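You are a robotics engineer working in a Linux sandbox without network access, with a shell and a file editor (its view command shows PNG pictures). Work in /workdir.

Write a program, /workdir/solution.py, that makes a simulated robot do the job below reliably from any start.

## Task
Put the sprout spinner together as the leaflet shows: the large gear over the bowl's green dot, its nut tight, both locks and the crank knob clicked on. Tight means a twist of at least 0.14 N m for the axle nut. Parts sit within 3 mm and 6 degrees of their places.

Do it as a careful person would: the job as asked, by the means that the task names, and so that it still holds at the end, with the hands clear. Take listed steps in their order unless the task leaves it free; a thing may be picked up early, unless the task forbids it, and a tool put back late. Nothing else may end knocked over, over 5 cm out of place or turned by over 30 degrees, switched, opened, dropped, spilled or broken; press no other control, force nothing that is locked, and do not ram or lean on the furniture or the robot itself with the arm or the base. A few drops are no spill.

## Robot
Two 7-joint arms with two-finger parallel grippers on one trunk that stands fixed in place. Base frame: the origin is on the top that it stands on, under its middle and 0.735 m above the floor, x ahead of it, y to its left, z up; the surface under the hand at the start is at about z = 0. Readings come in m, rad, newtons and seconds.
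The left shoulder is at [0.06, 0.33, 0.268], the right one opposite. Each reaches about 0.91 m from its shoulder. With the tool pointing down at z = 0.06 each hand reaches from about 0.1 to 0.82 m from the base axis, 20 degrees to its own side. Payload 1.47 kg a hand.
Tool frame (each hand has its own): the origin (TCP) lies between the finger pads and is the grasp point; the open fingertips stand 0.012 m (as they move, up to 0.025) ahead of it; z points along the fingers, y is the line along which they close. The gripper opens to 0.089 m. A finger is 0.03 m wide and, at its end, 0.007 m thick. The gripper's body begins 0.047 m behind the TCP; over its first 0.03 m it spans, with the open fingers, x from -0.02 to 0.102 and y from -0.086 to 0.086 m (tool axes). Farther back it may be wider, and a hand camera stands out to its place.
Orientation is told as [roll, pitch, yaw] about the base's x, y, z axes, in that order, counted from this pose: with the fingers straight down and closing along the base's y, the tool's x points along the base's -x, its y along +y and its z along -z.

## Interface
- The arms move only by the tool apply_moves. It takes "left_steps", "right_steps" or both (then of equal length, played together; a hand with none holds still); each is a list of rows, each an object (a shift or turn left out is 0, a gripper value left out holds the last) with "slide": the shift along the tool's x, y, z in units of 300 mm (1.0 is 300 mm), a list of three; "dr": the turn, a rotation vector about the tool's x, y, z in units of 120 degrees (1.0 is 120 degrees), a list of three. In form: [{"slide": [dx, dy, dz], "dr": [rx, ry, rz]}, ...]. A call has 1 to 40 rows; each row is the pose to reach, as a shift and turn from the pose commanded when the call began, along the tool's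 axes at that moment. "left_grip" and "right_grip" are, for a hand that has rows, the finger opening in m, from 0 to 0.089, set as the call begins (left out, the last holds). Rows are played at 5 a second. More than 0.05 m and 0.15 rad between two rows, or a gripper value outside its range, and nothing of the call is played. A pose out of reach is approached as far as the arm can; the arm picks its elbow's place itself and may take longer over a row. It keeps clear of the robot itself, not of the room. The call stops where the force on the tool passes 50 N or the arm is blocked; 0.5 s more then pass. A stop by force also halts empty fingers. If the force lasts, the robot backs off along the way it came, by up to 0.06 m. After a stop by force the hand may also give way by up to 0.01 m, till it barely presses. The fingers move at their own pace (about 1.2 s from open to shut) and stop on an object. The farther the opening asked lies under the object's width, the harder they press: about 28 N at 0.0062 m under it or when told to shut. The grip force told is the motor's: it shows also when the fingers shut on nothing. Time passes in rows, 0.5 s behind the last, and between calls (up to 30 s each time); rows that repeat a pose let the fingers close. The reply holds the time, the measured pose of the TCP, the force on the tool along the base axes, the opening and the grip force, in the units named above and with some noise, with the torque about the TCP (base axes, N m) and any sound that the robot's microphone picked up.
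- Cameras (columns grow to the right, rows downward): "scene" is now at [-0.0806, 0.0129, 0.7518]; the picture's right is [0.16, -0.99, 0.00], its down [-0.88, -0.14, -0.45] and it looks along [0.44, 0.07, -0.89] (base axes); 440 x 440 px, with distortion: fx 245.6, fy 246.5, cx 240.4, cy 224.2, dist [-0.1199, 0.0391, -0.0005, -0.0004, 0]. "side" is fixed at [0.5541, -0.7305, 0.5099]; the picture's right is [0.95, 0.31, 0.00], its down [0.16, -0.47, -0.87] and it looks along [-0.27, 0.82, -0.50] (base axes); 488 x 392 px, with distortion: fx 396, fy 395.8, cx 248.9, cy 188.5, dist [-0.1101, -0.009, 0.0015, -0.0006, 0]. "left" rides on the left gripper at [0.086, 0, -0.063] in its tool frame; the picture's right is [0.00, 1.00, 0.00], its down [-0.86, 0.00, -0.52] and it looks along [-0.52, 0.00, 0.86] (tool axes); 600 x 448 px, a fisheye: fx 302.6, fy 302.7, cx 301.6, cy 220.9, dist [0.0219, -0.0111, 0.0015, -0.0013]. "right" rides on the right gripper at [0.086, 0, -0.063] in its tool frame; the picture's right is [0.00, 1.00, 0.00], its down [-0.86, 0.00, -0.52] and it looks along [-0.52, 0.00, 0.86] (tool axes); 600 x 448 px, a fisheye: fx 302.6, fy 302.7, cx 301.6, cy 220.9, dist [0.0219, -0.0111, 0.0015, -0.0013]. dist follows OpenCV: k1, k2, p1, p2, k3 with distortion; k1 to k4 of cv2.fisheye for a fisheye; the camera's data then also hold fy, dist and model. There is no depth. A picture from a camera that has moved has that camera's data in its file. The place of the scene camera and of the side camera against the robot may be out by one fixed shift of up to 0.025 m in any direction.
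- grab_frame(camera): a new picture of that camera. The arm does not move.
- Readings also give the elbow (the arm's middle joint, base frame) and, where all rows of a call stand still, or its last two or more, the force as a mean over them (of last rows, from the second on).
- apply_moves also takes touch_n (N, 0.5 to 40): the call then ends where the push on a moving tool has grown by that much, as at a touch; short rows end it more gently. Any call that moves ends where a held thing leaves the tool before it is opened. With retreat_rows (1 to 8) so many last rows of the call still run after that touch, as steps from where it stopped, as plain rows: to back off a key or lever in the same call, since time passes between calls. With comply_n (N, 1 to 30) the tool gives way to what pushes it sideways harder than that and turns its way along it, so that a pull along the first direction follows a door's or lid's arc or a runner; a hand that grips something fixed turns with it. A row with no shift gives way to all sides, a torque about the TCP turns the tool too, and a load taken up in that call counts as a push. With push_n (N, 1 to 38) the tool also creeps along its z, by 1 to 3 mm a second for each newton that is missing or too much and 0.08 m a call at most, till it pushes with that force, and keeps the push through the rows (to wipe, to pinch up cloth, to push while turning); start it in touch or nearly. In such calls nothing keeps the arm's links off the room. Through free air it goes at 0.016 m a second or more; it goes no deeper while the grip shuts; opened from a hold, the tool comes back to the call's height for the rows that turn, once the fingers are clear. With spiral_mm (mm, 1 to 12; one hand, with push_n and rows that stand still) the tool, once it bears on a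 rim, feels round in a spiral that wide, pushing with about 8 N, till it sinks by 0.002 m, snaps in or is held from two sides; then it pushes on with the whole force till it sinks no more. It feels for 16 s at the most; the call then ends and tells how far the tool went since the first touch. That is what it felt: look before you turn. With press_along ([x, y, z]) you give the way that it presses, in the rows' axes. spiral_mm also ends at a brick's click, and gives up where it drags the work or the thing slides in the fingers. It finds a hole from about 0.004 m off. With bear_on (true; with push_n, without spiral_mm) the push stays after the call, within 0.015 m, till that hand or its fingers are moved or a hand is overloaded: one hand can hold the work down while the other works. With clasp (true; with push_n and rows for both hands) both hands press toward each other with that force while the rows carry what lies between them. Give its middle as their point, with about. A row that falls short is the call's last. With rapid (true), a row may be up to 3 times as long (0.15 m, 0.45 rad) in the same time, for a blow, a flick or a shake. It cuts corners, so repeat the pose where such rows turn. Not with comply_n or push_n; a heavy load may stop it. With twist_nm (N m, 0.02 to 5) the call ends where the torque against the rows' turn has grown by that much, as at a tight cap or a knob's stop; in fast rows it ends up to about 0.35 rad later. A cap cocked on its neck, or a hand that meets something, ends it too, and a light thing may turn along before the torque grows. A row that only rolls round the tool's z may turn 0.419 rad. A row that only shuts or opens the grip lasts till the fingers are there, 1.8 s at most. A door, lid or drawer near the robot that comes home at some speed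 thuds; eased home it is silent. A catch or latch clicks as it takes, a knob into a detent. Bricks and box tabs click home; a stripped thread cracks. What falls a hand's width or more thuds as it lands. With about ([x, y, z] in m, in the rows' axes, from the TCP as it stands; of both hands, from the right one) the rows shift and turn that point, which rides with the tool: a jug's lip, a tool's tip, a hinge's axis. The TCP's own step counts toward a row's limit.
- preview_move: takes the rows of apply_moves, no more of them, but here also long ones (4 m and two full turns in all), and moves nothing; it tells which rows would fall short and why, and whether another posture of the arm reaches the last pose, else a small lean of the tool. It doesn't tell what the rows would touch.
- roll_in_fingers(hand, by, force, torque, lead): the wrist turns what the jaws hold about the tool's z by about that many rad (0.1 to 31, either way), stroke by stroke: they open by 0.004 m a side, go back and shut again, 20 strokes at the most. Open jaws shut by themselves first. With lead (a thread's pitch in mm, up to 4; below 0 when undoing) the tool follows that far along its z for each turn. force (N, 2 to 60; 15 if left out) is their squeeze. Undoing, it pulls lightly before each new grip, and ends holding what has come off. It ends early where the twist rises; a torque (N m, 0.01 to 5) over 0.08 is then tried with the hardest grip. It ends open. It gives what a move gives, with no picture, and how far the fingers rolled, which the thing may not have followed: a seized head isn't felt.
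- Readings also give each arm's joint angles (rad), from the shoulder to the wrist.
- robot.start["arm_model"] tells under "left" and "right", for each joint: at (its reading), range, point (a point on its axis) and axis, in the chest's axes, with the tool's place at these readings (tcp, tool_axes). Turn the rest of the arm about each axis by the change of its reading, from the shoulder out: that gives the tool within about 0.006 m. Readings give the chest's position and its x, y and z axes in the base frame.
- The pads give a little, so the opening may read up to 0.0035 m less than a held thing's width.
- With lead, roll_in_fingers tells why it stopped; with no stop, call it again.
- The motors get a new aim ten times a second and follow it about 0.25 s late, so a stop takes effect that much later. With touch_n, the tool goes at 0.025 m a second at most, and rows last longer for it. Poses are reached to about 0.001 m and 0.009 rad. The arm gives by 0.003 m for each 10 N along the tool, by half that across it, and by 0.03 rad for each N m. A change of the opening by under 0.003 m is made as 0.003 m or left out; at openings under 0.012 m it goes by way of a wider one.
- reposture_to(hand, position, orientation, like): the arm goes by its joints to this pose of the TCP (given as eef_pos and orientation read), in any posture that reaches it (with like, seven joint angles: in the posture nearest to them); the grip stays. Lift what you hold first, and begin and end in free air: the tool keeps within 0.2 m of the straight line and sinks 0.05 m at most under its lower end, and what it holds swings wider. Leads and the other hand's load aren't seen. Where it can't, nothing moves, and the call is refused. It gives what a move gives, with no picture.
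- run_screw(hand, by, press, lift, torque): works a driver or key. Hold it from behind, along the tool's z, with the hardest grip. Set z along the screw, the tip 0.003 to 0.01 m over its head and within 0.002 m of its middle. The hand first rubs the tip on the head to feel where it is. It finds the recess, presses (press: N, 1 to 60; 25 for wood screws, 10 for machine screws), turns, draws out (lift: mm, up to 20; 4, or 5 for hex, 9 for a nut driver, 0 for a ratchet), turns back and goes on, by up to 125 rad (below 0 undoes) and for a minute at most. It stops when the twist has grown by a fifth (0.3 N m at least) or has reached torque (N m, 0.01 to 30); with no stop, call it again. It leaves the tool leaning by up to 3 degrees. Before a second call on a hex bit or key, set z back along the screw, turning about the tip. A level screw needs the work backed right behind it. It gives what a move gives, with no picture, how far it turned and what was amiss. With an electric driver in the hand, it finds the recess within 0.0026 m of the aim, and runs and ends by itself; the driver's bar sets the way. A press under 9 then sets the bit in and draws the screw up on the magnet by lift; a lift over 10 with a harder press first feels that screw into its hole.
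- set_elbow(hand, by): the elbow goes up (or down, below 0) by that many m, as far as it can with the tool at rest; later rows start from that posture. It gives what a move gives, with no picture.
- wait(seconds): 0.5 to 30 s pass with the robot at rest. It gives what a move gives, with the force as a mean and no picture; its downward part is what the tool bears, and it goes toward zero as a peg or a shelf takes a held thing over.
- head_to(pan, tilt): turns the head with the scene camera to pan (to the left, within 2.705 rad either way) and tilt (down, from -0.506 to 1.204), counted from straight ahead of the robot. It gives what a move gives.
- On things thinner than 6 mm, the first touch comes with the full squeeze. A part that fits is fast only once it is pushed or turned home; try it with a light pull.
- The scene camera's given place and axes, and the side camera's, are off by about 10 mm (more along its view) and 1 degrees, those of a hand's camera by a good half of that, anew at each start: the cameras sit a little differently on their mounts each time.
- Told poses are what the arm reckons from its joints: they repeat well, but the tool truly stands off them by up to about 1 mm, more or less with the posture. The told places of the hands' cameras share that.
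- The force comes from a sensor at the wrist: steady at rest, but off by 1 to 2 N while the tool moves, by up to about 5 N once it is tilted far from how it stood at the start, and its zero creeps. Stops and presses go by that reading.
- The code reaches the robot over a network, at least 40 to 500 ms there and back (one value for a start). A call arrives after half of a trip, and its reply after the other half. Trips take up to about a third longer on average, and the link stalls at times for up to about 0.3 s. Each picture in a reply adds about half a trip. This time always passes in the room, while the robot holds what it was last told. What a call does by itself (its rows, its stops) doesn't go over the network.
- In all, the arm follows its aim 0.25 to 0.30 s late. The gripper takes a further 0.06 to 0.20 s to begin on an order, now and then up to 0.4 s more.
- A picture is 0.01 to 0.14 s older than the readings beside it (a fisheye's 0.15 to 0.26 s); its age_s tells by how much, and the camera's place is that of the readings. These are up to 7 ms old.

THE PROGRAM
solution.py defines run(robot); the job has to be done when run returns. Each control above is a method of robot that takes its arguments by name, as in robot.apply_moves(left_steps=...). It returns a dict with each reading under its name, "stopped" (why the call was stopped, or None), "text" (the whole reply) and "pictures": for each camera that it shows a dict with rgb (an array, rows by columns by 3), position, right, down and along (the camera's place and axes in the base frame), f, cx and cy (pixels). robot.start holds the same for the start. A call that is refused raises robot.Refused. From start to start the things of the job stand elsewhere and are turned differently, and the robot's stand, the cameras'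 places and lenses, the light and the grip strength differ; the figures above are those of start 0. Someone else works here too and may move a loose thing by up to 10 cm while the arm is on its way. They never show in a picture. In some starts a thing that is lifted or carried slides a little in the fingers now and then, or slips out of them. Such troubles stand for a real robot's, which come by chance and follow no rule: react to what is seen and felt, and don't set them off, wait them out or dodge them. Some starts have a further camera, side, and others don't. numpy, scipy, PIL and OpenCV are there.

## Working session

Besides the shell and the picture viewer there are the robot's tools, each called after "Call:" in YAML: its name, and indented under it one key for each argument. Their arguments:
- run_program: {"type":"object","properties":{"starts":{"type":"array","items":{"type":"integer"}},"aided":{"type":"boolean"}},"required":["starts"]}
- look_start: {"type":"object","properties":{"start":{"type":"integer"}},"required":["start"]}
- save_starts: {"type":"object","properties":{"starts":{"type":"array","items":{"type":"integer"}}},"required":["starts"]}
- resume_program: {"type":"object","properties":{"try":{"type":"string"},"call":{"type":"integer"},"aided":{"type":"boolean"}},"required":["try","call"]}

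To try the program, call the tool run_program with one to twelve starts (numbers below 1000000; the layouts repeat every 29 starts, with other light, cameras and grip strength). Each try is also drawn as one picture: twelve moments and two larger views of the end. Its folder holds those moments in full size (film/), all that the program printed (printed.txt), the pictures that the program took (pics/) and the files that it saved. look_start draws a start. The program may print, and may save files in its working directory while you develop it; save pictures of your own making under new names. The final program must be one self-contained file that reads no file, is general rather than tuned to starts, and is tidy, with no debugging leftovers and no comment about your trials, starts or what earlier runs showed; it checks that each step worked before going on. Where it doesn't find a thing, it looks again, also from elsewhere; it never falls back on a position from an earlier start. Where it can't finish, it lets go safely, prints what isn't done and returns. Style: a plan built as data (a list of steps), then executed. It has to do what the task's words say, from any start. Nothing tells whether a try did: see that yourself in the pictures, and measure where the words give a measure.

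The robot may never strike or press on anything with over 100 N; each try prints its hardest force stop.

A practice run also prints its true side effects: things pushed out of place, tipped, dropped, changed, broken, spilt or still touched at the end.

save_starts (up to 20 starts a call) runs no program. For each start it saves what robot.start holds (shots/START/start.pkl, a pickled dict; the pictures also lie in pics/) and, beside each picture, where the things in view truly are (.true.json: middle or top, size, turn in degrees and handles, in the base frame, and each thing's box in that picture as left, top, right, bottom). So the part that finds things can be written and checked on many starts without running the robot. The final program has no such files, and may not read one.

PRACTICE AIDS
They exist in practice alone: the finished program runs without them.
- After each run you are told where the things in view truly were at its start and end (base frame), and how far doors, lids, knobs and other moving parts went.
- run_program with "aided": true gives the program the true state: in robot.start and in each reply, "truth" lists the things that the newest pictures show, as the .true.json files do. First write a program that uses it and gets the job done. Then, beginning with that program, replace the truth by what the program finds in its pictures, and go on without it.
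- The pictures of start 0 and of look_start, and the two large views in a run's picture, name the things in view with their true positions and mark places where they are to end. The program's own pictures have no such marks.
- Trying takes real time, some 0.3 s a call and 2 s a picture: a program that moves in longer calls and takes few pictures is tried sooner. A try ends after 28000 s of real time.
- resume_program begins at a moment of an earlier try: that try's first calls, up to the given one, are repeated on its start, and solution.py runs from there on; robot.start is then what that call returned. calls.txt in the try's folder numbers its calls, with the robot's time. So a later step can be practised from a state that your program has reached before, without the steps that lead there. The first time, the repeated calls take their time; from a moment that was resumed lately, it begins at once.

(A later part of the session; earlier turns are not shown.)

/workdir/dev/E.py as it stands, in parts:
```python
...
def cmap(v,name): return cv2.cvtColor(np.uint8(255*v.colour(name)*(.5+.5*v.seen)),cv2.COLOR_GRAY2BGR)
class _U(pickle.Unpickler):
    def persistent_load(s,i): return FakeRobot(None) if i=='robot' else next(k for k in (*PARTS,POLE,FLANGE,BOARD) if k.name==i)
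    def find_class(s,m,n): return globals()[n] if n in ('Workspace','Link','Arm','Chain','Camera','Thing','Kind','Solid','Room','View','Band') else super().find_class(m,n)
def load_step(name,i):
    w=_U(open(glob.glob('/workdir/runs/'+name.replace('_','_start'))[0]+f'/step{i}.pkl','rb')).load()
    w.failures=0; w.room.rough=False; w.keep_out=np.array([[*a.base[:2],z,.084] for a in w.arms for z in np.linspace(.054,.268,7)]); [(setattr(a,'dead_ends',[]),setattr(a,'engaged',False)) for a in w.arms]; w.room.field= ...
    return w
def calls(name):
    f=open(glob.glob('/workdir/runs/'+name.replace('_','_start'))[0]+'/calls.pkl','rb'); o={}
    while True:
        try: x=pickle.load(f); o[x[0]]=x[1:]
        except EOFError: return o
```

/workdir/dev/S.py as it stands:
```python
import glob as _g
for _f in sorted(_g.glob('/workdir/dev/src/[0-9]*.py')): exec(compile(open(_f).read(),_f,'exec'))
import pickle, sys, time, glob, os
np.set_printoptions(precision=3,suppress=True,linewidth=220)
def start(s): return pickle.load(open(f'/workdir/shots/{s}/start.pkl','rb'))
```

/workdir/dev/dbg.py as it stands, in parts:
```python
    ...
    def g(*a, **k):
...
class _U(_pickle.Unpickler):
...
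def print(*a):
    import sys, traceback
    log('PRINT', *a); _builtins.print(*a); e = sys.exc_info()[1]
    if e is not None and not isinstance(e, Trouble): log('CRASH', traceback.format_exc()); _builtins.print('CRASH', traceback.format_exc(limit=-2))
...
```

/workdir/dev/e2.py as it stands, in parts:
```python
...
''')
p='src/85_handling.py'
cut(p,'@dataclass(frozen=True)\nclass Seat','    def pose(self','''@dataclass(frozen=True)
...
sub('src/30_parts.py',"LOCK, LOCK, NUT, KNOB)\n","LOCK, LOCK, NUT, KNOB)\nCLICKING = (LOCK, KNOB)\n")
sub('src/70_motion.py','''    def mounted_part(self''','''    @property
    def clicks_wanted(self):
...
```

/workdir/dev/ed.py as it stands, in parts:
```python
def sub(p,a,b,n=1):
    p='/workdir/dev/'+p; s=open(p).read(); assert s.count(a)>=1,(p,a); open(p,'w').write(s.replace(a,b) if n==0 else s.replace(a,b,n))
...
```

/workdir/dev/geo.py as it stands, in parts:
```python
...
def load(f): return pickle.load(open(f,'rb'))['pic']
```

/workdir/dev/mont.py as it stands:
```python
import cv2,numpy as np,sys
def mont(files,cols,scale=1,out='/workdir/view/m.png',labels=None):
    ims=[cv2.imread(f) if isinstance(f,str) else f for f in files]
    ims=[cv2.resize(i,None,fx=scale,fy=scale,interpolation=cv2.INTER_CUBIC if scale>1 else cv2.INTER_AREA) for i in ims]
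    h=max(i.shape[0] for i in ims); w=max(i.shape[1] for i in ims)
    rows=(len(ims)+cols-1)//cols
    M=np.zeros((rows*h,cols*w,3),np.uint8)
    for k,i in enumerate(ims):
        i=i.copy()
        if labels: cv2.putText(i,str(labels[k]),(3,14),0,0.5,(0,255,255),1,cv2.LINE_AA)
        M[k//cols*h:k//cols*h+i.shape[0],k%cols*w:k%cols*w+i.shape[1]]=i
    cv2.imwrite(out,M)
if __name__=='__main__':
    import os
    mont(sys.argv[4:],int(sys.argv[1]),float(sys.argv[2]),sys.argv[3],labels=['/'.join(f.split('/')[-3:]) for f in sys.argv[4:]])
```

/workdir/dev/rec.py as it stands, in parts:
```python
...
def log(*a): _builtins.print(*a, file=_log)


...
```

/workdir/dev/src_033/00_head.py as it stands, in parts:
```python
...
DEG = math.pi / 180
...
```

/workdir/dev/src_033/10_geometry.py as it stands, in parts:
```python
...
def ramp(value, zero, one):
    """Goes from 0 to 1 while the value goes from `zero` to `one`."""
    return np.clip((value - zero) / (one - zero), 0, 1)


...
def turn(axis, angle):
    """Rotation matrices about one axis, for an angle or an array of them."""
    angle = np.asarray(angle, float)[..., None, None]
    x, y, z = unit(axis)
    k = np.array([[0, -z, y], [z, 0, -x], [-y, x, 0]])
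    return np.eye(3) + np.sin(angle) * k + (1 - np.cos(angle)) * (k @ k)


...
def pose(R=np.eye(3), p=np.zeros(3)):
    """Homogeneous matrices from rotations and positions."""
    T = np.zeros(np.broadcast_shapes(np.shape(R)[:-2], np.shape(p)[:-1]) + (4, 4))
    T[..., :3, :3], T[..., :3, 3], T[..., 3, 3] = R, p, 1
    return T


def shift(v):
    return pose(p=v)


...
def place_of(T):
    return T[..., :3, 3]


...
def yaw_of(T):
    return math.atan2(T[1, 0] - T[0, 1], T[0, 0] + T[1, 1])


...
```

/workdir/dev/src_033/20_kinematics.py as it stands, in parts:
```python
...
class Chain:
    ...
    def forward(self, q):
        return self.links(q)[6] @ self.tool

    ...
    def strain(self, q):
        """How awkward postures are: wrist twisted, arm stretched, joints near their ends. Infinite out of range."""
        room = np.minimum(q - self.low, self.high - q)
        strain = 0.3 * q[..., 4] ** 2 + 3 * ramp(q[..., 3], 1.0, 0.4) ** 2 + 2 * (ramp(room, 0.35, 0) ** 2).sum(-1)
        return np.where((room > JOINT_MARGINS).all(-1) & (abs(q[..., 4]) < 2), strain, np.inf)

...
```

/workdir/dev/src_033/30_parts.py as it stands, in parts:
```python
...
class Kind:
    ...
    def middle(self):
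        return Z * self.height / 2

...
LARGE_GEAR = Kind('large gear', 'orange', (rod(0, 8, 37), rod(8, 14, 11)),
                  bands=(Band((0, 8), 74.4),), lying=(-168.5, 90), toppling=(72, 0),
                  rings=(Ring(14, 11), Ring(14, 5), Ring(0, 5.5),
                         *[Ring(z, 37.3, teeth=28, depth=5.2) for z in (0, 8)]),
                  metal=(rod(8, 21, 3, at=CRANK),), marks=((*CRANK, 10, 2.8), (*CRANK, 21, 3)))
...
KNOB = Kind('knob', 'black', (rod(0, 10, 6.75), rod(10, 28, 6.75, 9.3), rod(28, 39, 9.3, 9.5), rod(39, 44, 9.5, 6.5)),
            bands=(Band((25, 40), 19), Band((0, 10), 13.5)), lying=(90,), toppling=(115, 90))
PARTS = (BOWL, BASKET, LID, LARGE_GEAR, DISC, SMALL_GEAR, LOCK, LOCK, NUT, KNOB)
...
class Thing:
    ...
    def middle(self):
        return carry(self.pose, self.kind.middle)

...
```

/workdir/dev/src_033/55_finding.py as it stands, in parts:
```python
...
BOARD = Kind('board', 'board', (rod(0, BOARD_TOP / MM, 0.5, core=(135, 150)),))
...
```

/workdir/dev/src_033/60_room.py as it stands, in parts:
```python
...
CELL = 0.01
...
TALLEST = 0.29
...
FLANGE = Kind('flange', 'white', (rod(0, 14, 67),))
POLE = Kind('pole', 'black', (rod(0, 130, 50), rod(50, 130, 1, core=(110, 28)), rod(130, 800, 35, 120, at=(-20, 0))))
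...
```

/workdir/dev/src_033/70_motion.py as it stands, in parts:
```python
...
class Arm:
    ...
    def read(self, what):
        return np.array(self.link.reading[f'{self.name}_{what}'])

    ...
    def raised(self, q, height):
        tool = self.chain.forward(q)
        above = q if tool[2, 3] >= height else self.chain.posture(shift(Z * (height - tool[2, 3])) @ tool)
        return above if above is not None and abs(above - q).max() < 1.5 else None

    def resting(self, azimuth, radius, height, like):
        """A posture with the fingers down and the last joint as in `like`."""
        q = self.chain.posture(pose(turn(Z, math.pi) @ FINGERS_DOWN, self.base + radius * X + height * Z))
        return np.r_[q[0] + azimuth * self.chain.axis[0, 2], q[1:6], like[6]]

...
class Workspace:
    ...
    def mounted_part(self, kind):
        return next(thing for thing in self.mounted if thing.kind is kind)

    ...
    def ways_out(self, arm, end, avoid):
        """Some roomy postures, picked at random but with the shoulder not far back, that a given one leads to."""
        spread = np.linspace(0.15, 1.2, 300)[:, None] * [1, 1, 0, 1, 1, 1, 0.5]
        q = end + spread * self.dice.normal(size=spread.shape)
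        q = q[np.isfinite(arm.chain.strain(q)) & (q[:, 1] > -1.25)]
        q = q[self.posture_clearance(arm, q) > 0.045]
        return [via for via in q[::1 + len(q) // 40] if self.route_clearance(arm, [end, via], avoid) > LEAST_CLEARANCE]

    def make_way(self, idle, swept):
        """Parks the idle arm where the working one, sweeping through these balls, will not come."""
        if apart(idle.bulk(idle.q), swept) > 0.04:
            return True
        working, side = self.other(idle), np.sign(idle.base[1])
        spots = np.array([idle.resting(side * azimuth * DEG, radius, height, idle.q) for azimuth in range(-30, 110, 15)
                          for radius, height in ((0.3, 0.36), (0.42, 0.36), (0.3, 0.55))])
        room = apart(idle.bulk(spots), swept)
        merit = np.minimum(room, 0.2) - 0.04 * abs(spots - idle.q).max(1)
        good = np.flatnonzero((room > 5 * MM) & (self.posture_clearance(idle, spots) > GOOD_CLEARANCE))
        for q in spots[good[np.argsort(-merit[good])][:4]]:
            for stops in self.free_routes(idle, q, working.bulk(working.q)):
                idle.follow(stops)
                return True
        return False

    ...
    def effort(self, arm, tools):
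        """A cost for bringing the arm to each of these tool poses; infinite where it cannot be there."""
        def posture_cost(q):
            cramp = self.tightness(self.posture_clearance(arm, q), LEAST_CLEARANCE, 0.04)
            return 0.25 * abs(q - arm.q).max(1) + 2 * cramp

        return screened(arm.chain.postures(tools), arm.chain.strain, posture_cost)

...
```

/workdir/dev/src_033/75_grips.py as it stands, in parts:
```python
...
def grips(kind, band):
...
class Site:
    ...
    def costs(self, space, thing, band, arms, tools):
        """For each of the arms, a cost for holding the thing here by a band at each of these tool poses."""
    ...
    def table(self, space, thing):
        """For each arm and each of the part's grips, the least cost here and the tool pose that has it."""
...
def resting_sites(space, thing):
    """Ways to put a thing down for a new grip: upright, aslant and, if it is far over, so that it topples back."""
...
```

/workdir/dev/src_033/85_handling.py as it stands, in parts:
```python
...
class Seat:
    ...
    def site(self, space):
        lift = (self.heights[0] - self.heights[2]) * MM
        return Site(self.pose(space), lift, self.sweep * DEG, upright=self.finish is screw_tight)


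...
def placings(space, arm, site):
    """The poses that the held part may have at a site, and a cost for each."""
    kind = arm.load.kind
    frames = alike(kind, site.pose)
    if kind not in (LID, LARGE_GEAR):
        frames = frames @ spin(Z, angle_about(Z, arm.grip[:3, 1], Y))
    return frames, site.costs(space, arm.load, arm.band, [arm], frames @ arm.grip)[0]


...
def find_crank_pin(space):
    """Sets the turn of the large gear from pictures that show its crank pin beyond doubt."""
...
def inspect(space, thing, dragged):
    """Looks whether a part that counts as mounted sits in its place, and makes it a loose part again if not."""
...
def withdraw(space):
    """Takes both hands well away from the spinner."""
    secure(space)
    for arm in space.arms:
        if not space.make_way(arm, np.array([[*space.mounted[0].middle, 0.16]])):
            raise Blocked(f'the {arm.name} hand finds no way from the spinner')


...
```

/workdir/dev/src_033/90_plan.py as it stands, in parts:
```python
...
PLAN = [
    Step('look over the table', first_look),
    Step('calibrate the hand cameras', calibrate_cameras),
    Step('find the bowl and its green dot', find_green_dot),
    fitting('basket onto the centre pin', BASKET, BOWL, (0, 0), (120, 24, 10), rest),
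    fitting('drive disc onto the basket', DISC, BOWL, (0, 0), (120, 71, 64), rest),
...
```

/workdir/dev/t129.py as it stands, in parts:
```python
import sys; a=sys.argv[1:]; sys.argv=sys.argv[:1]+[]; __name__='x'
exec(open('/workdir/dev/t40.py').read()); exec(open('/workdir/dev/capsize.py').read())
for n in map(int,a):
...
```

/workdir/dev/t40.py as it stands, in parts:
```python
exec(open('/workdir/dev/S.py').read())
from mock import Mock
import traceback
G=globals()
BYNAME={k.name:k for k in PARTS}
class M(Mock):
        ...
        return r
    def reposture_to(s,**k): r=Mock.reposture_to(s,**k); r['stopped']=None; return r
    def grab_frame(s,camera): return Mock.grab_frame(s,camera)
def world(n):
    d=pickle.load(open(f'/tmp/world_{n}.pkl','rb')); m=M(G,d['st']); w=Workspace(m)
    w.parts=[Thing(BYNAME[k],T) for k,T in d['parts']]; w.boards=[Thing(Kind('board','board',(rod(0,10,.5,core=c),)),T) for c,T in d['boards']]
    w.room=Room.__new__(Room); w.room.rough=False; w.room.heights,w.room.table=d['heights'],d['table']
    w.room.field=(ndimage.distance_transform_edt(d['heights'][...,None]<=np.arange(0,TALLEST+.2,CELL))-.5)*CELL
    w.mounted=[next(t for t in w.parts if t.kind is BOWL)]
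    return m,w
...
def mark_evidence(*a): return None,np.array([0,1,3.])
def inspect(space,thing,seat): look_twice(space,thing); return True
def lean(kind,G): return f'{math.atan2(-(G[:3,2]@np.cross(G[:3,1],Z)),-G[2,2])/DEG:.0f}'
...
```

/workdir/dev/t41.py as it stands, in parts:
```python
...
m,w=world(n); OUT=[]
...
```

```bash
cd /workdir/dev; cat > t138.py <<'E'
import re,glob
for f in sorted(glob.glob('/workdir/runs/02[7-9]_*/log.txt')+glob.glob('/workdir/runs/03[1-3]_*/log.txt')):
    t=open(f).read()
    a=re.findall(r'< inspect.*?large gear mid\[(.*?)\] tilt \S+ yaw (\S+)',t); b=re.findall(r'< find_crank_pin large gear mid\[(.*?)\] tilt \S+ yaw (\S+)',t)
    k=t[t.rfind('click the knob onto the crank pin call'):]
    print(f.split('/')[-2],a[-1:] and a[-1][1],b[:1],re.findall(r'< next_move (.*)',k))
E
python t138.py | cut -c1-200
```

```text
027_start26 145.0 [] ['cpu 4.1 left a-90 u0 d5.0 t0 SEAT']
027_start28 35.5 [] ['cpu 3.5 left a75 u3 d3.5 t15 SEAT', 'cpu 0.5 left a-60 u-9 d4.0 t30 SEAT']
027_start34 [] [] []
027_start38 -155.2 [] ['cpu 4.1 right a-30 u-11 d2.0 t60 SEAT']
027_start39 115.3 [] ['cpu 4.5 left a75 u7 d2.5 t18 SEAT']
027_start47 84.0 [] ['cpu 3.7 right a75 u7 d2.5 t16 SEAT']
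027_start48 -72.7 [] ['cpu 4.0 left a-90 u0 d4.0 t5 SEAT']
027_start51 44.6 [] ['cpu 4.1 right a75 u3 d3.5 t15 SEAT']
027_start54 128.3 [] ['cpu 4.0 left a60 u9 d4.0 t30 SEAT']
027_start56 -45.9 [] ['cpu 7.1 left a-60 u-8 d1.0 t30 RELAY90 [0.218, 0.11, 0.019]', 'cpu 0.6 right a75 u3 d3.5 t15 SEAT']
027_start6 -5.3 [] ['cpu 6.5 right SPARE a135 u-11 d2.0 t34 RELAY90 [0.436, -0.436, 0.019]', 'cpu 0.5 left a-45 u-9 d3.0 t45 SEAT']
027_start70 70.7 [] ['cpu 4.1 left a-75 u-3 d3.5 t15 SEAT']
028_start116 -117.6 [] ['cpu 7.0 right a-120 u9 d4.0 t30 RELAY90 [0.4, -0.182, 0.019]', 'cpu 0.5 right a-45 u-9 d3.0 t45 SEAT']
028_start117 106.3 [] ['cpu 3.4 right a60 u9 d4.0 t30 SEAT']
028_start118 -89.3 [] ['cpu 3.3 left a-90 u-0 d4.0 t10 SEAT', 'cpu 0.4 left a-75 u-3 d3.5 t15 SEAT']
028_start119 -177.9 [] ['cpu 3.6 right a-90 u-0 d5.0 t5 SEAT']
028_start120 -123.8 [] ['cpu 3.1 right a-75 u-7 d2.5 t16 SEAT']
028_start121 121.6 [] ['cpu 3.4 right a60 u8 d1.0 t31 SEAT']
028_start122 -9.8 [] ['cpu 5.9 right SPARE a150 u-13 d5.5 t53 RELAY90 [0.43, -0.388, 0.019]', 'cpu 2.9 right a90 u-0 d5.0 t0 RELAY90 [0.43, -0.432, 0.019]', 'cpu 0.4 left a-45 u-9 d3.0 t45 SEAT']
028_start123 82.0 [] ['cpu 3.2 right a-60 u-9 d4.0 t30 SEAT']
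028_start124 29.1 [] ['cpu 3.0 right a75 u3 d3.5 t15 SEAT']
028_start125 -98.2 [] ['cpu 3.2 right a-75 u-3 d3.5 t15 SEAT']
028_start126 32.6 [] ['cpu 3.3 left a75 u7 d2.5 t18 SEAT']
028_start127 -64.0 [] ['cpu 3.3 left a-60 u-9 d4.0 t30 SEAT']
029_start128 116.2 [] ['cpu 4.1 left a-75 u-3 d3.5 t15 SEAT']
029_start129 151.3 [] ['cpu 3.5 right a-90 u-0 d4.0 t0 SEAT']
029_start130 180.0 [] ['cpu 6.8 right a-30 u-11 d2.0 t61 SEAT', 'cpu 16.6 right a-120 u-10 d5.0 t60 RELAY115 [0.396, -0.456, 0.035]', 'cpu 0.4 right a60 u9 d4.0 t30 SEAT', 'cpu 0.4 right a-90 u0 d5.0 
029_start131 -63.7 [] ['cpu 3.6 right a60 u9 d4.0 t30 SEAT']
029_start132 -173.3 [] ['cpu 3.9 right a-30 u-11 d2.0 t61 SEAT']
029_start133 -146.1 [] ['cpu 6.3 right a-120 u9 d4.0 t16 RELAY90 [0.266, 0.046, 0.019]', 'cpu 0.5 right a-90 u-0 d4.0 t0 SEAT']
029_start134 82.5 [] ['cpu 3.2 right a75 u3 d3.5 t16 SEAT']
029_start135 -65.0 [] ['cpu 4.1 left a-90 u0 d4.0 t5 SEAT']
029_start136 -96.2 [] ['cpu 3.3 right a-60 u-9 d4.0 t30 SEAT']
029_start137 70.4 [] ['cpu 3.2 left a75 u7 d2.5 t18 SEAT']
029_start138 26.9 [] ['cpu 3.9 right a-60 u-8 d1.0 t31 SEAT']
029_start139 83.0 [] ['cpu 6.8 right a-105 u3 d3.5 t15 RELAY90 [0.324, -0.606, 0.019]', 'cpu 0.5 right a-75 u-3 d3.5 t15 SEAT']
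031_start149 [] [] []
031_start150 [] [] []
031_start152 -40.8 [] ['cpu 3.7 right a60 u9 d4.0 t30 SEAT']
031_start153 [] [] []
031_start154 [] [] []
031_start155 [] [] []
031_start156 [] [] []
031_start157 [] [] []
031_start158 121.2 [] ['cpu 3.4 right a-75 u-7 d2.5 t16 SEAT']
031_start159 [] [] []
031_start160 [] [] []
031_start161 -33.6 [] ['cpu 3.2 right a-30 u-11 d2.0 t61 SEAT']
032_start149 -72.1 [] ['cpu 2.8 right a60 u9 d4.0 t30 SEAT']
032_start150 139.6 [] []
032_start153 -82.5 [] ['cpu 3.1 right a-90 u-0 d5.0 t5 SEAT']
032_start154 151.3 [] ['cpu 3.1 right a-90 u-0 d5.0 t0 SEAT']
032_start155 78.0 [] ['cpu 3.5 left a-75 u-7 d2.5 t16 SEAT']
032_start157 [] [] []
033_start150 [] [] ['cpu 3.2 right a75 u3 d3.5 t15 SEAT', 'cpu 0.4 right a-90 u-0 d5.0 t5 SEAT']
```

```bash
cd /workdir/dev; cat > t138.py <<'E'
import re,glob
for f in sorted(glob.glob('/workdir/runs/02[7-9]_*/log.txt')+glob.glob('/workdir/runs/03[1-3]_*/log.txt')):
    t=open(f).read()
    a=re.findall(r'< inspect.*?large gear mid\[(.*?)\] tilt \S+ yaw (\S+)',t); b=re.findall(r'< find_crank_pin.*?large gear mid\[(.*?)\] tilt \S+ yaw (\S+)',t)
    k=t[t.rfind('click the knob onto the crank pin call'):]
    if a and b: print(f.split('/')[-2][:3],f.split('start')[1][:3],a[-1][1],b[0][1],end=' | ')
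E
python t138.py | cut -c1-2000
cat > t139.py <<'E'
from E import *
def lean(G): return int(round(math.atan2(-(G[:3,2]@np.cross(G[:3,1],Z)),-G[2,2])/DEG))
seat=[s for s in PLAN if s.text.startswith('click the knob')][0].arguments[0]
G=np.concatenate([grips(KNOB,b)[0] for b in KNOB.bands]); HC=np.concatenate([grips(KNOB,b)[1] for b in KNOB.bands]); L=np.array([lean(g) for g in G])
print()
for nm,i in (('028_119',11),('027_26',11),('033_150',14),('029_129',11),('029_128',11),('029_135',11)):
    w=load_step(nm,i); k=[t for t in w.loose if t.kind is KNOB][0]
    for a in w.arms: a.chain.high[0]=1.75
    P=np.array([s.table(w,k)[0] for s in resting_sites(w,k)]).min(0); g=w.mounted_part(LARGE_GEAR); out=[]
    for az in range(-180,180,20):
        g.pose=pose(turn(Z,az*DEG),place_of(g.pose)); c=seat.site(w).table(w,k)[0]+HC+P; j=np.unravel_index(c.argmin(),c.shape)
        out.append(f'{az}:{c.min():.1f}{"LR"[j[0]]}{L[j[1]]}')
    print(nm,w.mounted[0].middle[:2].round(3),' '.join(out))
E
python t139.py
```

```text
027 26/ 145.0 145.9 | 027 28/ 35.5 36.1 | 027 38/ -155.2 -155.3 | 027 39/ 115.3 115.9 | 027 47/ 84.0 83.7 | 027 48/ -72.7 -75.3 | 027 51/ 44.6 44.9 | 027 54/ 128.3 127.0 | 027 56/ -45.9 -45.2 | 027 6/l -5.3 -4.9 | 027 70/ 70.7 69.1 | 028 116 -117.6 -115.8 | 028 117 106.3 103.4 | 028 118 -89.3 -89.0 | 028 119 -177.9 -177.2 | 028 120 -123.8 -124.5 | 028 121 121.6 121.4 | 028 122 -9.8 -9.0 | 028 123 82.0 82.6 | 028 124 29.1 31.1 | 028 125 -98.2 -98.9 | 028 126 32.6 30.9 | 028 127 -64.0 -63.9 | 029 128 116.2 114.7 | 029 129 151.3 151.1 | 029 130 180.0 179.0 | 029 131 -63.7 -63.0 | 029 132 -173.3 -173.2 | 029 133 -146.1 -145.6 | 029 134 82.5 82.8 | 029 135 -65.0 -65.6 | 029 136 -96.2 -95.7 | 029 137 70.4 70.7 | 029 138 26.9 26.6 | 029 139 83.0 82.3 | 031 152 -40.8 -41.0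 | 031 158 121.2 122.0 | 031 161 -33.6 -32.7 | 032 149 -72.1 -74.0 | 032 153 -82.5 -84.7 | 032 154 151.3 149.7 | 032 155 78.0 77.9 | 

028_119 [ 0.264 -0.154] -180:infL-180 -160:infL-180 -140:6.6R-60 -120:2.2R-75 -100:2.0R-90 -80:2.2R-75 -60:2.0R-90 -40:2.4R60 -20:2.4R60 0:2.8R-45 20:2.8R-45 40:2.7L75 60:2.7L75 80:2.6R-60 100:2.6R-60 120:2.5R-60 140:3.0R-45 160:5.9L-30
027_26 [0.29  0.107] -180:infL-180 -160:5.9L-45 -140:3.3L-60 -120:2.4L-60 -100:2.6L-60 -80:2.5L-60 -60:2.5L-60 -40:2.7L-60 -20:2.7R75 0:2.3L75 20:2.4L75 40:2.4L75 60:2.3L75 80:2.5L60 100:2.5L60 120:2.9L75 140:6.2L60 160:infL-180
033_150 [ 0.265 -0.214] -180:5.8R-30 -160:infL-180 -140:6.7R60 -120:3.0R-75 -100:2.5R60 -80:2.5R-75 -60:2.4R60 -40:2.4R60 -20:2.6R-45 0:2.6R-45 20:2.6R-45 40:2.6R-45 60:2.3R-60 80:2.0R-75 100:2.3R-60 120:2.0R-75 140:2.6R-60 160:4.1R-30
029_129 [ 0.327 -0.111] -180:4.2R-30 -160:4.6R-30 -140:4.3R-90 -120:2.7R75 -100:2.5R60 -80:2.6R60 -60:2.5R75 -40:2.4R75 -20:3.0R75 0:3.0R-45 20:3.0R-45 40:2.4R-60 60:2.5R-60 80:2.3R-60 100:2.5R-60 120:2.3R-60 140:2.7R-60 160:3.9R-30
029_128 [0.29  0.311] -180:8.5L-45 -160:4.4L-60 -140:1.8L-75 -120:1.8L-75 -100:1.8L-75 -80:1.8L-75 -60:1.9L-75 -40:2.5L-60 -20:2.8L-45 0:2.8L-45 20:2.8L-45 40:2.5L60 60:1.9L-75 80:1.9L-75 100:1.9L-75 120:1.8L-75 140:1.8L-75 160:5.7L-60
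029_135 [0.335 0.299] -180:4.6L-45 -160:2.4L-75 -140:1.9L-75 -120:1.8L-75 -100:1.9L-75 -80:1.9L-75 -60:1.9L-75 -40:2.3L75 -20:2.6L-45 0:2.6L-45 20:2.7L-45 40:2.4L60 60:2.3L-75 80:2.1L-75 100:2.0L-75 120:2.0L-75 140:2.0L-75 160:2.6L-75
```

```bash
cd /workdir/dev; cat > e1.py <<'E'
from ed import *
sub('src/20_kinematics.py','''        """How awkward postures are: wrist twisted, arm stretched, joints near their ends. Infinite out of range."""
        room = np.minimum(q - self.low, self.high - q)
        strain = 0.3 * q[..., 4] ** 2 + 3 * ramp(q[..., 3], 1.0, 0.4) ** 2 + 2 * (ramp(room, 0.35, 0) ** 2).sum(-1)
''','''        """How awkward postures are: wrist twisted or behind the pole, arm stretched, joints near their ends.

        Out of the joints' range it is infinite.
        """
        room = np.minimum(q - self.low, self.high - q)
        strain = 0.3 * q[..., 4] ** 2 + 6 * ramp(q[..., 0], 1.45, 1.9) + 3 * ramp(q[..., 3], 1.0, 0.4) ** 2
        strain += 2 * (ramp(room, 0.35, 0) ** 2).sum(-1)
''')
sub('src/70_motion.py','''        """Some roomy postures, picked at random but with the shoulder not far back, that a given one leads to."""
''','''        """Some roomy postures ahead of the robot, picked at random, that a given one leads to."""
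''')
sub('src/70_motion.py','''        q = q[np.isfinite(arm.chain.strain(q)) & (q[:, 1] > -1.25)]
''','''        ahead = (q[:, 0] < max(end[0], 1.5)) & (q[:, 1] > -1.25) & (place_of(arm.chain.forward(q))[:, 0] > 0)
        q = q[np.isfinite(arm.chain.strain(q)) & ahead]
''')
sub('src/70_motion.py','''        spots = np.array([idle.resting(side * azimuth * DEG, radius, height, idle.q) for azimuth in range(-30, 110, 15)
                          for radius, height in ((0.3, 0.36), (0.42, 0.36), (0.3, 0.55))])
''','''        spots = [idle.resting(side * azimuth * DEG, radius, height, idle.q) for azimuth in range(-30, 110, 15)
                 for radius, height in ((0.3, 0.36), (0.42, 0.36), (0.3, 0.55))]
        spots = np.array([q for q in (*spots, idle.raised(idle.q, 0.4)) if q is not None])
''')
sub('src/85_handling.py','''    """The poses that the held part may have at a site, and a cost for each."""
''','''    """The poses that the held part may have at a site, and a cost for each.

    The crank pin is kept off the robot's side, where the hand would have little room to fit the knob.
    """
''')
sub('src/85_handling.py','''    return frames, site.costs(space, arm.load, arm.band, [arm], frames @ arm.grip)[0]
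''','''    cramping = 4 * ramp(frames[:, 0, 0], -0.4, -0.85) * (kind is LARGE_GEAR)
    return frames, site.costs(space, arm.load, arm.band, [arm], frames @ arm.grip)[0] + cramping
''')
E
python e1.py; grep -n "def ramp" -A4 src/10_geometry.py; cat mock.py | head -60
```

```text
19:def ramp(value, zero, one):
20-    """Goes from 0 to 1 while the value goes from `zero` to `one`."""
21-    return np.clip((value - zero) / (one - zero), 0, 1)
22-
23-
"""Kinematic stand-in for the robot: plays rows with a nominal-posture IK, returns the start pictures."""
import numpy as np, pickle
class Refused(Exception): pass
class Mock:
    Refused=Refused
    def __init__(s,G,st):
        s.G=G; s.start=st; s.r={k:v for k,v in st.items() if k not in('pictures','arm_model')}; s.t=0
        s.c={h:G['Chain'](st['arm_model'][h],st['chest position'],st['chest axes']) for h in('left','right')}
        s.lens={h:np.linalg.inv(s.tool(h))@G['told_frame'](st['pictures'][h]) for h in s.c}
    def tool(s,h):
        G=s.G; return G['pose'](G['Rotation'].from_euler('xyz',s.r[h+'_orientation']).as_matrix()@G['FINGERS_DOWN'],s.r[h+'_eef_pos'])
    def preview_move(s,**k): return {'text':'every row is in reach'}
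    def apply_moves(s,**k):
        G=s.G; s.r=dict(s.r)
        for h in s.c:
            if h+'_steps' not in k: continue
            T0=s.tool(h); q=np.array(s.r[h+'_joint angles']); last=np.zeros(6); rows=k[h+'_steps']; assert 1<=len(rows)<=40
            for row in rows:
                v=np.r_[np.array(row['slide'])*.3,np.array(row['dr'])*np.radians(120)]
                if np.linalg.norm((v-last)[:3])>.05 or np.linalg.norm((v-last)[3:])>.15: raise Refused(f'row too long {v-last}')
                last=v; T=T0@G['twist'](v); q2=s.c[h].posture(T); q=q if q2 is None else q2
            s.r[h+'_joint angles']=q.tolist(); s.r[h+'_eef_pos']=T[:3,3].tolist(); s.r[h+'_orientation']=G['Rotation'].from_matrix(T[:3,:3]@G['FINGERS_DOWN']).as_euler('xyz').tolist()
            if h+'_grip' in k: s.r[h+'_finger_gap']=k[h+'_grip']
            s.r['time']+=len(rows)*.2+.7
        s.r['text']=''; return s.r
    def reposture_to(s,hand,position,orientation,like):
        s.r=dict(s.r); h=hand; s.r['time']+=abs(np.array(like)-s.r[h+'_joint angles']).max()/.8+.5
        s.r[h+'_joint angles']=like; s.r[h+'_eef_pos']=position; s.r[h+'_orientation']=orientation; s.r['text']=''; return s.r
    def grab_frame(s,camera):
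        p=dict(s.start['pictures'][camera]); return {'pictures':{camera:p},'truth':s.start.get('truth')}
```

```bash
cd /workdir/dev; ls /tmp/world_*.pkl | wc -l; sed -i 's/^def inspect(space,thing,seat)/def inspect(space,thing,seat)/' t40.py; cat >> t40.py <<'E'
    try: withdraw(w); print('   pin',round(yaw_of(w.mounted_part(LARGE_GEAR).pose)/DEG),'max q1 %.2f'%QMAX[0],[place_of(a.tool).round(2) for a in w.arms])
    except Exception as e: print('   withdraw',e)
    QMAX[0]=0
E
python - <<'E'
s=open('/workdir/dev/t40.py').read()
s=s.replace("    def reposture_to(s,**k): r=","    def reposture_to(s,**k): QMAX[0]=max(QMAX[0],k['like'][0]); r=").replace("G=globals()\n","G=globals(); QMAX=[0]\n")
open('/workdir/dev/t40.py','w').write(s)
E
(timeout 560 python t40.py 0 1 2 3 4 5 6 7 8 9 10 11 12 13 > /tmp/a.txt 2>&1 &); timeout 560 python t40.py 14 15 16 17 18 19 20 21 22 23 24 25 26 27 28 > /tmp/b.txt 2>&1; cat /tmp/a.txt /tmp/b.txt | sed 's/baske.*large/large/' | cut -c1-260
```

```text
15
Traceback (most recent call last):
  File "/workdir/dev/t40.py", line 56, in <module>
    m,w=world(n); OUT=[]; t0=time.time()
        ~~~~~^^^
  File "/workdir/dev/t40.py", line 15, in world
    d=pickle.load(open(f'/tmp/world_{n}.pkl','rb')); m=M(G,d['st']); w=Workspace(m)
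                  ~~~~^^^^^^^^^^^^^^^^^^^^^^^^^^^^
FileNotFoundError: [Errno 2] No such file or directory: '/tmp/world_14.pkl'
```

```bash
cd /workdir/dev; ls /tmp/world_*.pkl | tr '\n' ' '; grep -l "world_" *.py; sleep 200; cat /tmp/a.txt | sed 's/baske.*large/large/' | cut -c1-260
```

```text
/tmp/world_0.pkl /tmp/world_1.pkl /tmp/world_11.pkl /tmp/world_12.pkl /tmp/world_16.pkl /tmp/world_17.pkl /tmp/world_2.pkl /tmp/world_22.pkl /tmp/world_23.pkl /tmp/world_3.pkl /tmp/world_4.pkl /tmp/world_5.pkl /tmp/world_6.pkl /tmp/world_7.pkl /tmp/world_9.pkl t40.py
worlds.py
/workdir/dev/src/70_motion.py:42: UserWarning: Gimbal lock detected. Setting third angle to zero since it is not possible to uniquely determine all angles.
  reply = getattr(self.robot, control)(**arguments)
0 sim 398 cpu 31 large:l a0 u-0 d1 t0 | nut:r a0 u-0 d12 t0 | knob:r a-120 u9 d4 t30 RELAY90 [7s] | knob:r a-30 u-11 d6 t60 setbacks 0
   pin -108 max q1 1.28 [array([0.35, 0.25, 0.55]), array([ 0.32, -0.18,  0.36])]
1 sim 372 cpu 18 large:r a-23 u13 d1 t22 | nut:r a-30 u0 d7 t30 RELAY0 [4s] | nut:r a-0 u0 d12 t0 | knob:r a60 u9 d4 t30 setbacks 0
   pin 106 max q1 1.29 [array([0.42, 0.12, 0.36]), array([ 0.36, -0.33,  0.55])]
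2 sim 457 cpu 29 large:l a30 u-13 d1 t21 | nut:r a-135 u-11 d3 t45 RELAY115 [9s] | nut:l a60 u1 d3 t30 RELAY0 [3s] | nut:l a-0 u0 d12 t0 | knob:l a-90 u-0 d4 t10 setbacks 0
   pin -89 max q1 1.27 [array([0.32, 0.18, 0.55]), array([ 0.48, -0.33,  0.36])]
3 sim 394 cpu 18 large:r a37 u-13 d1 t27 | nut:r a-30 u-0 d7 t30 RELAY0 [4s] | nut:l a0 u-0 d12 t0 | knob:r a-45 u-9 d3 t45 setbacks 0
   pin -19 max q1 1.29 [array([0.47, 0.22, 0.36]), array([ 0.34, -0.23,  0.4 ])]
4 sim 433 cpu 19 large:r a38 u-13 d1 t29 | nut:r a-15 u-0 d10 t15 RELAY0 [3s] | nut:l a0 u-0 d12 t0 | knob:r a-75 u-3 d3 t15 setbacks 0
   pin -116 max q1 1.27 [array([0.42, 0.12, 0.36]), array([ 0.48, -0.33,  0.36])]
5 sim 371 cpu 16 large:r a-38 u13 d1 t29 | nut:r a-0 u0 d12 t0 | knob:r a75 u7 d3 t18 setbacks 0
   pin -29 max q1 1.25 [array([0.42, 0.12, 0.36]), array([ 0.48, -0.33,  0.36])]
6 sim 493 cpu 30 large:r a-22 u12 d1 t22 | nut:r a-30 u-7 d5 t30 RELAY0 [3s] | nut:r a-0 u0 d12 t0 | knob:l* a135 u-11 d2 t34 RELAY90 | knob:r a60 u9 d4 t30 setbacks 0
   pin -13 max q1 1.28 [array([0.47, 0.22, 0.36]), array([ 0.36, -0.33,  0.55])]
7 sim 345 cpu 13 large:r a15 u-12 d1 t10 | nut:l a-0 u-0 d11 t2 | knob:r a60 u9 d4 t30 setbacks 0
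   pin -105 max q1 1.26 [array([0.47, 0.22, 0.36]), array([ 0.36, -0.33,  0.36])]
Traceback (most recent call last):
  File "/workdir/dev/t40.py", line 56, in <module>
    m,w=world(n); OUT=[]; t0=time.time()
        ~~~~~^^^
  File "/workdir/dev/t40.py", line 15, in world
    d=pickle.load(open(f'/tmp/world_{n}.pkl','rb')); m=M(G,d['st']); w=Workspace(m)
                  ~~~~^^^^^^^^^^^^^^^^^^^^^^^^^^^^
FileNotFoundError: [Errno 2] No such file or directory: '/tmp/world_8.pkl'
```

```bash
cd /workdir/dev; cat D.py | head -20; python - <<'E'
s=open('/workdir/dev/t40.py').read()
s=s.replace("def world(n):","""class _U(pickle.Unpickler):
    def persistent_load(s,i): return None if i=='robot' else next(k for k in (*PARTS,POLE,FLANGE,BOARD) if k.name==i)
    def find_class(s,m,n): return G[n] if n in ('Workspace','Link','Arm','Chain','Camera','Thing','Kind','Solid','Room','View','Band') else super().find_class(m,n)
def world(n,i=3):
    import glob
    d=sorted(glob.glob(f'/workdir/runs/*_start{n}/step{i}.pkl'))[-1]; w=_U(open(d,'rb')).load()
    w.failures=0; w.room.rough=False; w.keep_out=np.array([[*a.base[:2],z,.084] for a in w.arms for z in np.linspace(.054,.268,7)]); [(setattr(a,'dead_ends',[]),setattr(a,'engaged',False)) for a in w.arms]; w.room.field=(ndimage.distance_transform_edt(w.room.heights[...,None]<=np.arange(0,TALLEST+.2,CELL))-.5)*CELL
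    st=pickle.load(open(os.path.dirname(d)+'/start.pkl','rb')); m=M(G,st); m.r={k:v for k,v in w.link.reading.items() if k!='pictures'}; w.link.robot=m
    for a in w.arms: a.camera.offset=np.zeros(3)
    w.setbacks=[]
    return m,w
def world0(n):""")
s=s.replace("from mock import Mock","from mock import Mock\nimport warnings; warnings.simplefilter('ignore')")
open('/workdir/dev/t41.py','w').write(s)
E
ls ../runs/*/step3.pkl | sed 's/.*runs.//; s/.step3.pkl//' | tr '\n' ' '; ls ../runs/028_start116 | head -30 | tr '\n' ' '; timeout 200 python t41.py 119 | sed 's/baske.*large/large/' | cut -c1-260
```

```text
from S import *
from mont import mont
RUNS={int(d.split('start')[-1]):d for d in sorted(glob.glob('/workdir/runs/017_*')+glob.glob('/workdir/runs/020_*')+glob.glob('/workdir/runs/021_*')+glob.glob('/workdir/runs/022_*')) if os.path.exists(d+'/truth.pkl')}
class FakeRobot:
    Refused=Exception
    def __init__(s,st): s.start=st
class Run:
    def __init__(s,n):
        d=s.dir=RUNS[n] if isinstance(n,int) else '/workdir/runs/'+n; s.n=n; s.st=pickle.load(open(d+'/start.pkl','rb'))
        s.truth=pickle.load(open(d+'/truth.pkl','rb')) if os.path.exists(d+'/truth.pkl') else None
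        s.w=w=Workspace(FakeRobot(s.st)); s.cams={a.name:a.camera for a in w.arms}; s.arms={a.name:a for a in w.arms}
        s.first={k:View(p,s.cams.get(k) or Camera(),w.robot_balls()) for k,p in s.st['pictures'].items()}
        for v in s.first.values(): v.learn_cast(WORK_STRIP)
        s.raw={int(f[-8:-4]):pickle.load(open(f,'rb')) for f in sorted(glob.glob(d+'/v*.pkl'))}; s.cache={}
        s.survey=s.views('survey')
        for v in s.survey: v.learn_cast(WORK_STRIP)
    def view(s,k):
        if k not in s.cache:
            x=s.raw[k]; s.w.link.reading=x['read']; v=View(x['pic'],s.cams.get(x['cam']) or Camera(),s.w.robot_balls())
            v.truth,v.tag,v.cam,v.k,v.tool=x['truth'],x['tag'],x['cam'],k,s.arms[x['cam']].tool if x['cam'] in s.arms else None; s.cache[k]=v
021_start0 021_start1 021_start12 021_start3 022_start0 022_start1 022_start12 022_start3 022_start4 022_start7 023_start10 023_start11 023_start16 023_start17 023_start18 023_start2 023_start22 023_start23 023_start27 023_start5 023_start6 023_start9 024_start13 024_start14 024_start16 024_start18 024_start2 024_start22 024_start23 024_start27 024_start5 024_start6 024_start8 024_start9 026_start15 026_start20 026_start21 026_start24 026_start25 026_start29 026_start30 026_start32 026_start33 026_start36 026_start41 027_start26 027_start28 027_start34 027_start38 027_start39 027_start47 027_start48 027_start51 027_start54 027_start56 027_start6 027_start70 028_start116 028_start117 028_start118 028_start119 028_start120 028_start121 028_start122 028_start123 028_start124 028_start125 028_start126 028_start127 029_start128 029_start129 029_start130 029_start131 029_start132 029_start133 029_start134 029_start135 029_start136 029_start137 029_start138 029_start139 031_start149 031_start150 031_start152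 031_start153 031_start154 031_start155 031_start156 031_start157 031_start158 031_start159 031_start160 031_start161 032_start149 032_start150 032_start153 032_start154 032_start155 032_start157 calls.pkl calls.txt film film.png log.txt pics printed.txt solution.py start.pkl step10.pkl step11.pkl step12.pkl step3.pkl step4.pkl step5.pkl step6.pkl step7.pkl step8.pkl step9.pkl v0004.pkl v0006.pkl v0009.pkl v0011.pkl v0013.pkl v0016.pkl v0018.pkl v0020.pkl v0022.pkl v0024.pkl v0027.pkl 119 sim 647 cpu 73 large:r a38 u-13 d1 t29 | nut:r a-30 u-0 d7 t30 RELAY0 [6s] | nut:l a0 u-0 d12 t0 | knob:r a-30 u-11 d6 t60 [7s] setbacks 0
   pin 172 max q1 1.61 [array([0.42, 0.12, 0.36]), array([ 0.36, -0.33,  0.36])]
```

```bash
cd /workdir/dev; (timeout 570 python t41.py 116 117 118 120 121 122 123 124 125 126 127 26 28 56 > /tmp/a.txt 2>&1 &); timeout 570 python t41.py 128 129 130 131 132 133 134 135 136 137 138 139 54 25 > /tmp/b.txt 2>&1; sleep 5; cat /tmp/a.txt /tmp/b.txt | sed 's/baske.*large/large/; s/\[array.*//' | paste - - | cut -c1-260
```

```text
128 sim 494 cpu 41 large:l a-15 u12 d1 t15 | nut:l a0 u0 d12 t0 | knob:l a-75 u-3 d3 t15 [4s] setbacks 0	   pin 109 max q1 1.25 
129 sim 469 cpu 19 large:r a-15 u12 d2 t9 | nut:r a-30 u0 d7 t30 RELAY0 [5s] | nut:r a-0 u0 d12 t0 | knob:r a75 u3 d3 t15 setbacks 0	   pin -104 max q1 1.28 
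130 sim 440 cpu 12 large:r a-15 u12 d2 t8 | nut:r a0 u-0 d12 t0 | knob:r a-45 u-9 d3 t45 setbacks 0	   pin 104 max q1 1.26 
131 sim 111 cpu 4 !!no grip on the basket leads to its seat | !!no grip on the basket leads to its seat | !!no grip on the basket leads to its seat | !!no grip on the basket leads to its seat | !!no grip on the basket leads to its seat setbacks 0	   withdraw 
132 sim 528 cpu 25 large:r a-30 u13 d1 t25 | nut:r a-120 u-11 d3 t60 RELAY115 [8s] | nut:r a60 u-1 d2 t30 RELAY0 | nut:r a-0 u-0 d12 t0 | knob:r a-30 u-11 d2 t61 setbacks 0	   pin -128 max q1 1.28 
133 sim 504 cpu 20 large:r a-0 u0 d1 t0 | nut:r a-30 u-0 d7 t30 RELAY0 [4s] | nut:l a0 u-0 d12 t0 | knob:r a-90 u-0 d5 t25 setbacks 0	   pin -109 max q1 1.26 
134 sim 418 cpu 13 large:r a-30 u13 d2 t30 | nut:r a-0 u0 d12 t0 | knob:r a-90 u0 d5 t0 setbacks 0	   pin -106 max q1 1.28 
135 sim 515 cpu 26 large:l a-0 u0 d1 t0 | nut:l a0 u-0 d12 t0 | knob:l a-90 u-0 d5 t5 setbacks 1	   pin -70 max q1 1.27 
136 sim 504 cpu 27 large:r a-15 u12 d2 t15 | nut:r a0 u-0 d12 t0 | knob:r a60 u9 d4 t30 setbacks 0	   pin -77 max q1 1.31 
137 sim 468 cpu 23 large:r a-0 u0 d1 t0 | nut:r a-0 u-0 d12 t0 | knob:r a-30 u0 d12 t30 setbacks 0	   pin -88 max q1 1.29 
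138 sim 550 cpu 36 large:r a-0 u-0 d1 t0 | nut:r a-30 u-6 d3 t30 RELAY0 [5s] | nut:l a0 u0 d12 t0 | knob:r a-90 u-0 d4 t10 RELAY90 [4s] | knob:r a60 u9 d4 t30 setbacks 0	   pin 40 max q1 1.25 
139 sim 128 cpu 4 !!no grip on the basket leads to its seat | !!no grip on the basket leads to its seat | !!no grip on the basket leads to its seat | !!no grip on the basket leads to its seat | !!no grip on the basket leads to its seat setbacks 0	   withdraw 
54 sim 460 cpu 13 large:l a30 u-13 d1 t22 | nut:l a-0 u-0 d12 t0 | knob:l a60 u9 d4 t30 setbacks 0	   pin 38 max q1 1.22 
25 sim 539 cpu 38 large:l a-15 u12 d1 t15 | nut:l a0 u-0 d12 t0 | knob:l a60 u9 d4 t30 setbacks 0	   pin -110 max q1 1.25 
```

```bash
cd /workdir/dev; sleep 30; cat /tmp/a.txt | sed 's/baske.*large/large/; s/\[array.*//' | paste - - | cut -c1-260; ps aux | grep t41 | head -3
```

```text
agent    17213  0.0  0.0   7696  3248 ?        S    00:00   0:00 timeout 570 python t41.py 116 117 118 120 121 122 123 124 125 126 127 26 28 56
agent    17518  0.0  0.0   4320  2668 ?        S    00:05   0:00 grep t41
```

```bash
cd /workdir/dev; while pgrep -f t41.py >/dev/null; do sleep 3; done; cat /tmp/a.txt | sed 's/baske.*large/large/; s/\[array.*//' | paste - - | cut -c1-260
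```

```text
116 sim 494 cpu 38 large:l a0 u0 d1 t0 | nut:r a-0 u-0 d12 t0 | knob:r a-120 u9 d4 t30 RELAY90 [10s] | knob:r a75 u3 d4 t15 setbacks 0	   pin -105 max q1 1.29 
117 sim 461 cpu 20 large:r a30 u-13 d1 t30 | nut:r a-30 u0 d7 t30 RELAY0 [5s] | nut:r a0 u0 d12 t0 | knob:r a60 u9 d4 t30 setbacks 0	   pin 104 max q1 1.25 
118 sim 515 cpu 25 large:l a30 u-13 d1 t22 | nut:r a-15 u-8 d9 t15 RELAY0 [4s] | nut:l a-0 u0 d12 t0 | knob:l a-105 u3 d3 t15 RELAY90 [5s] | knob:l a-60 u-9 d4 t30 setbacks 0	   pin -85 max q1 1.26 
120 sim 469 cpu 15 large:r a38 u-13 d1 t29 | nut:r a0 u0 d12 t0 | knob:r a-75 u-3 d3 t15 setbacks 0	   pin -114 max q1 1.27 
121 sim 593 cpu 36 large:l a-0 u-0 d1 t0 | nut:r a-0 u-0 d12 t0 | knob:r a60 u8 d1 t31 setbacks 0	   pin -100 max q1 1.28 
122 sim 591 cpu 32 large:r a-23 u12 d1 t22 | nut:r a-30 u-0 d7 t30 RELAY0 [3s] | nut:r a0 u-0 d12 t0 | knob:l* a150 u-11 d6 t45 RELAY90 [3s] | knob:r a90 u0 d5 t0 RELAY90 [3s] | knob:r a-45 u-9 d3 t45 setbacks 0	   pin 4 max q1 1.29 
123 sim 169 cpu 6 baske:l a15 u-4 d3 t9 | !!no grip on the drive disc leads to its seat | !!no grip on the drive disc leads to its seat | !!no grip on the drive disc leads to its seat | !!no grip on the drive disc leads to its seat | !!no grip on the drive dis
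124 sim 443 cpu 14 large:r a30 u-13 d1 t25 | nut:r a-0 u0 d12 t0 | knob:r a75 u3 d3 t15 setbacks 0	   pin -69 max q1 1.30 
125 sim 478 cpu 19 large:r a-30 u13 d2 t21 | nut:r a-30 u0 d7 t30 RELAY0 [5s] | nut:l a0 u-0 d12 t0 | knob:r a-75 u-3 d3 t15 setbacks 0	   pin -96 max q1 1.71 
126 sim 484 cpu 19 large:r a30 u-13 d1 t21 | nut:r a-30 u-7 d4 t30 RELAY0 [4s] | nut:r a-0 u0 d12 t0 | knob:l a75 u7 d2 t18 setbacks 0	   pin 112 max q1 1.27 
127 sim 543 cpu 39 large:l a-0 u0 d1 t0 | nut:r a-15 u-0 d11 t15 RELAY0 [4s] | nut:l a-0 u0 d12 t0 | knob:l a-60 u-9 d4 t30 setbacks 0	   pin 109 max q1 1.28 
26 sim 473 cpu 18 large:r a0 u-0 d1 t0 | nut:r a-30 u-0 d7 t30 RELAY0 [3s] | nut:r a-0 u0 d12 t0 | knob:l a75 u3 d3 t15 setbacks 0	   pin 23 max q1 1.25 
28 sim 508 cpu 30 large:l a-0 u-0 d1 t0 | nut:r a-30 u0 d7 t30 RELAY0 [4s] | nut:r a-0 u-0 d12 t0 | knob:l a75 u3 d3 t15 setbacks 0	   pin 36 max q1 1.24 
56 sim 539 cpu 37 large:r a-37 u13 d1 t24 | nut:r a60 u1 d2 t30 RELAY0 [4s] | nut:r a0 u-0 d12 t0 | knob:l a-60 u-8 d1 t30 RELAY90 [3s] | knob:r a75 u3 d4 t15 setbacks 0	   pin -39 max q1 1.27 
```

```bash
cd /workdir/dev; cat > t42.py <<'E'
import sys
src=open('/workdir/dev/t41.py').read()
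a,b=src.split("if __name__=='__main__':")
exec(a)
pl=placings
def placings(space,arm,site):
    f,c=pl(space,arm,site)
    if arm.load.kind is LARGE_GEAR:
        tools=f@arm.grip; e=space.effort(arm,shift(site.lift*Z)@tools)
        print([(round(yaw_of(T)/DEG),round(float(x),1),round(float(y),1)) for T,x,y in zip(f,c,e) if np.isfinite(x)])
    return f,c
exec("if __name__=='__main__':"+b)
E
python t42.py 119 | cut -c1-900
```

```text
[(159, 5.0, 1.2), (172, 4.8, 1.2), (-175, 4.9, 1.2)]
119 sim 647 cpu 58 baske:r a7 u-1 d5 t7 | drive:l a-7 u-0 d12 t2 | lid:r a0 u-0 d11 t0 | lock:r a0 u0 d6 t0 | lock:r a-15 u0 d3 t15 | small:r* a105 u3 d5 t16 RELAY112 [16s] | small:l* a-60 u-7 d6 t52 RELAY45 [14s] | small:l a-0 u-5 d4 t0 | large:r a38 u-13 d1 t29 | nut:r a-30 u-0 d7 t30 RELAY0 [4s] | nut:l a0 u-0 d12 t0 | knob:r a-30 u-11 d6 t60 [5s] setbacks 0
   pin 172 max q1 1.61 [array([0.42, 0.12, 0.36]), array([ 0.36, -0.33,  0.36])]
```

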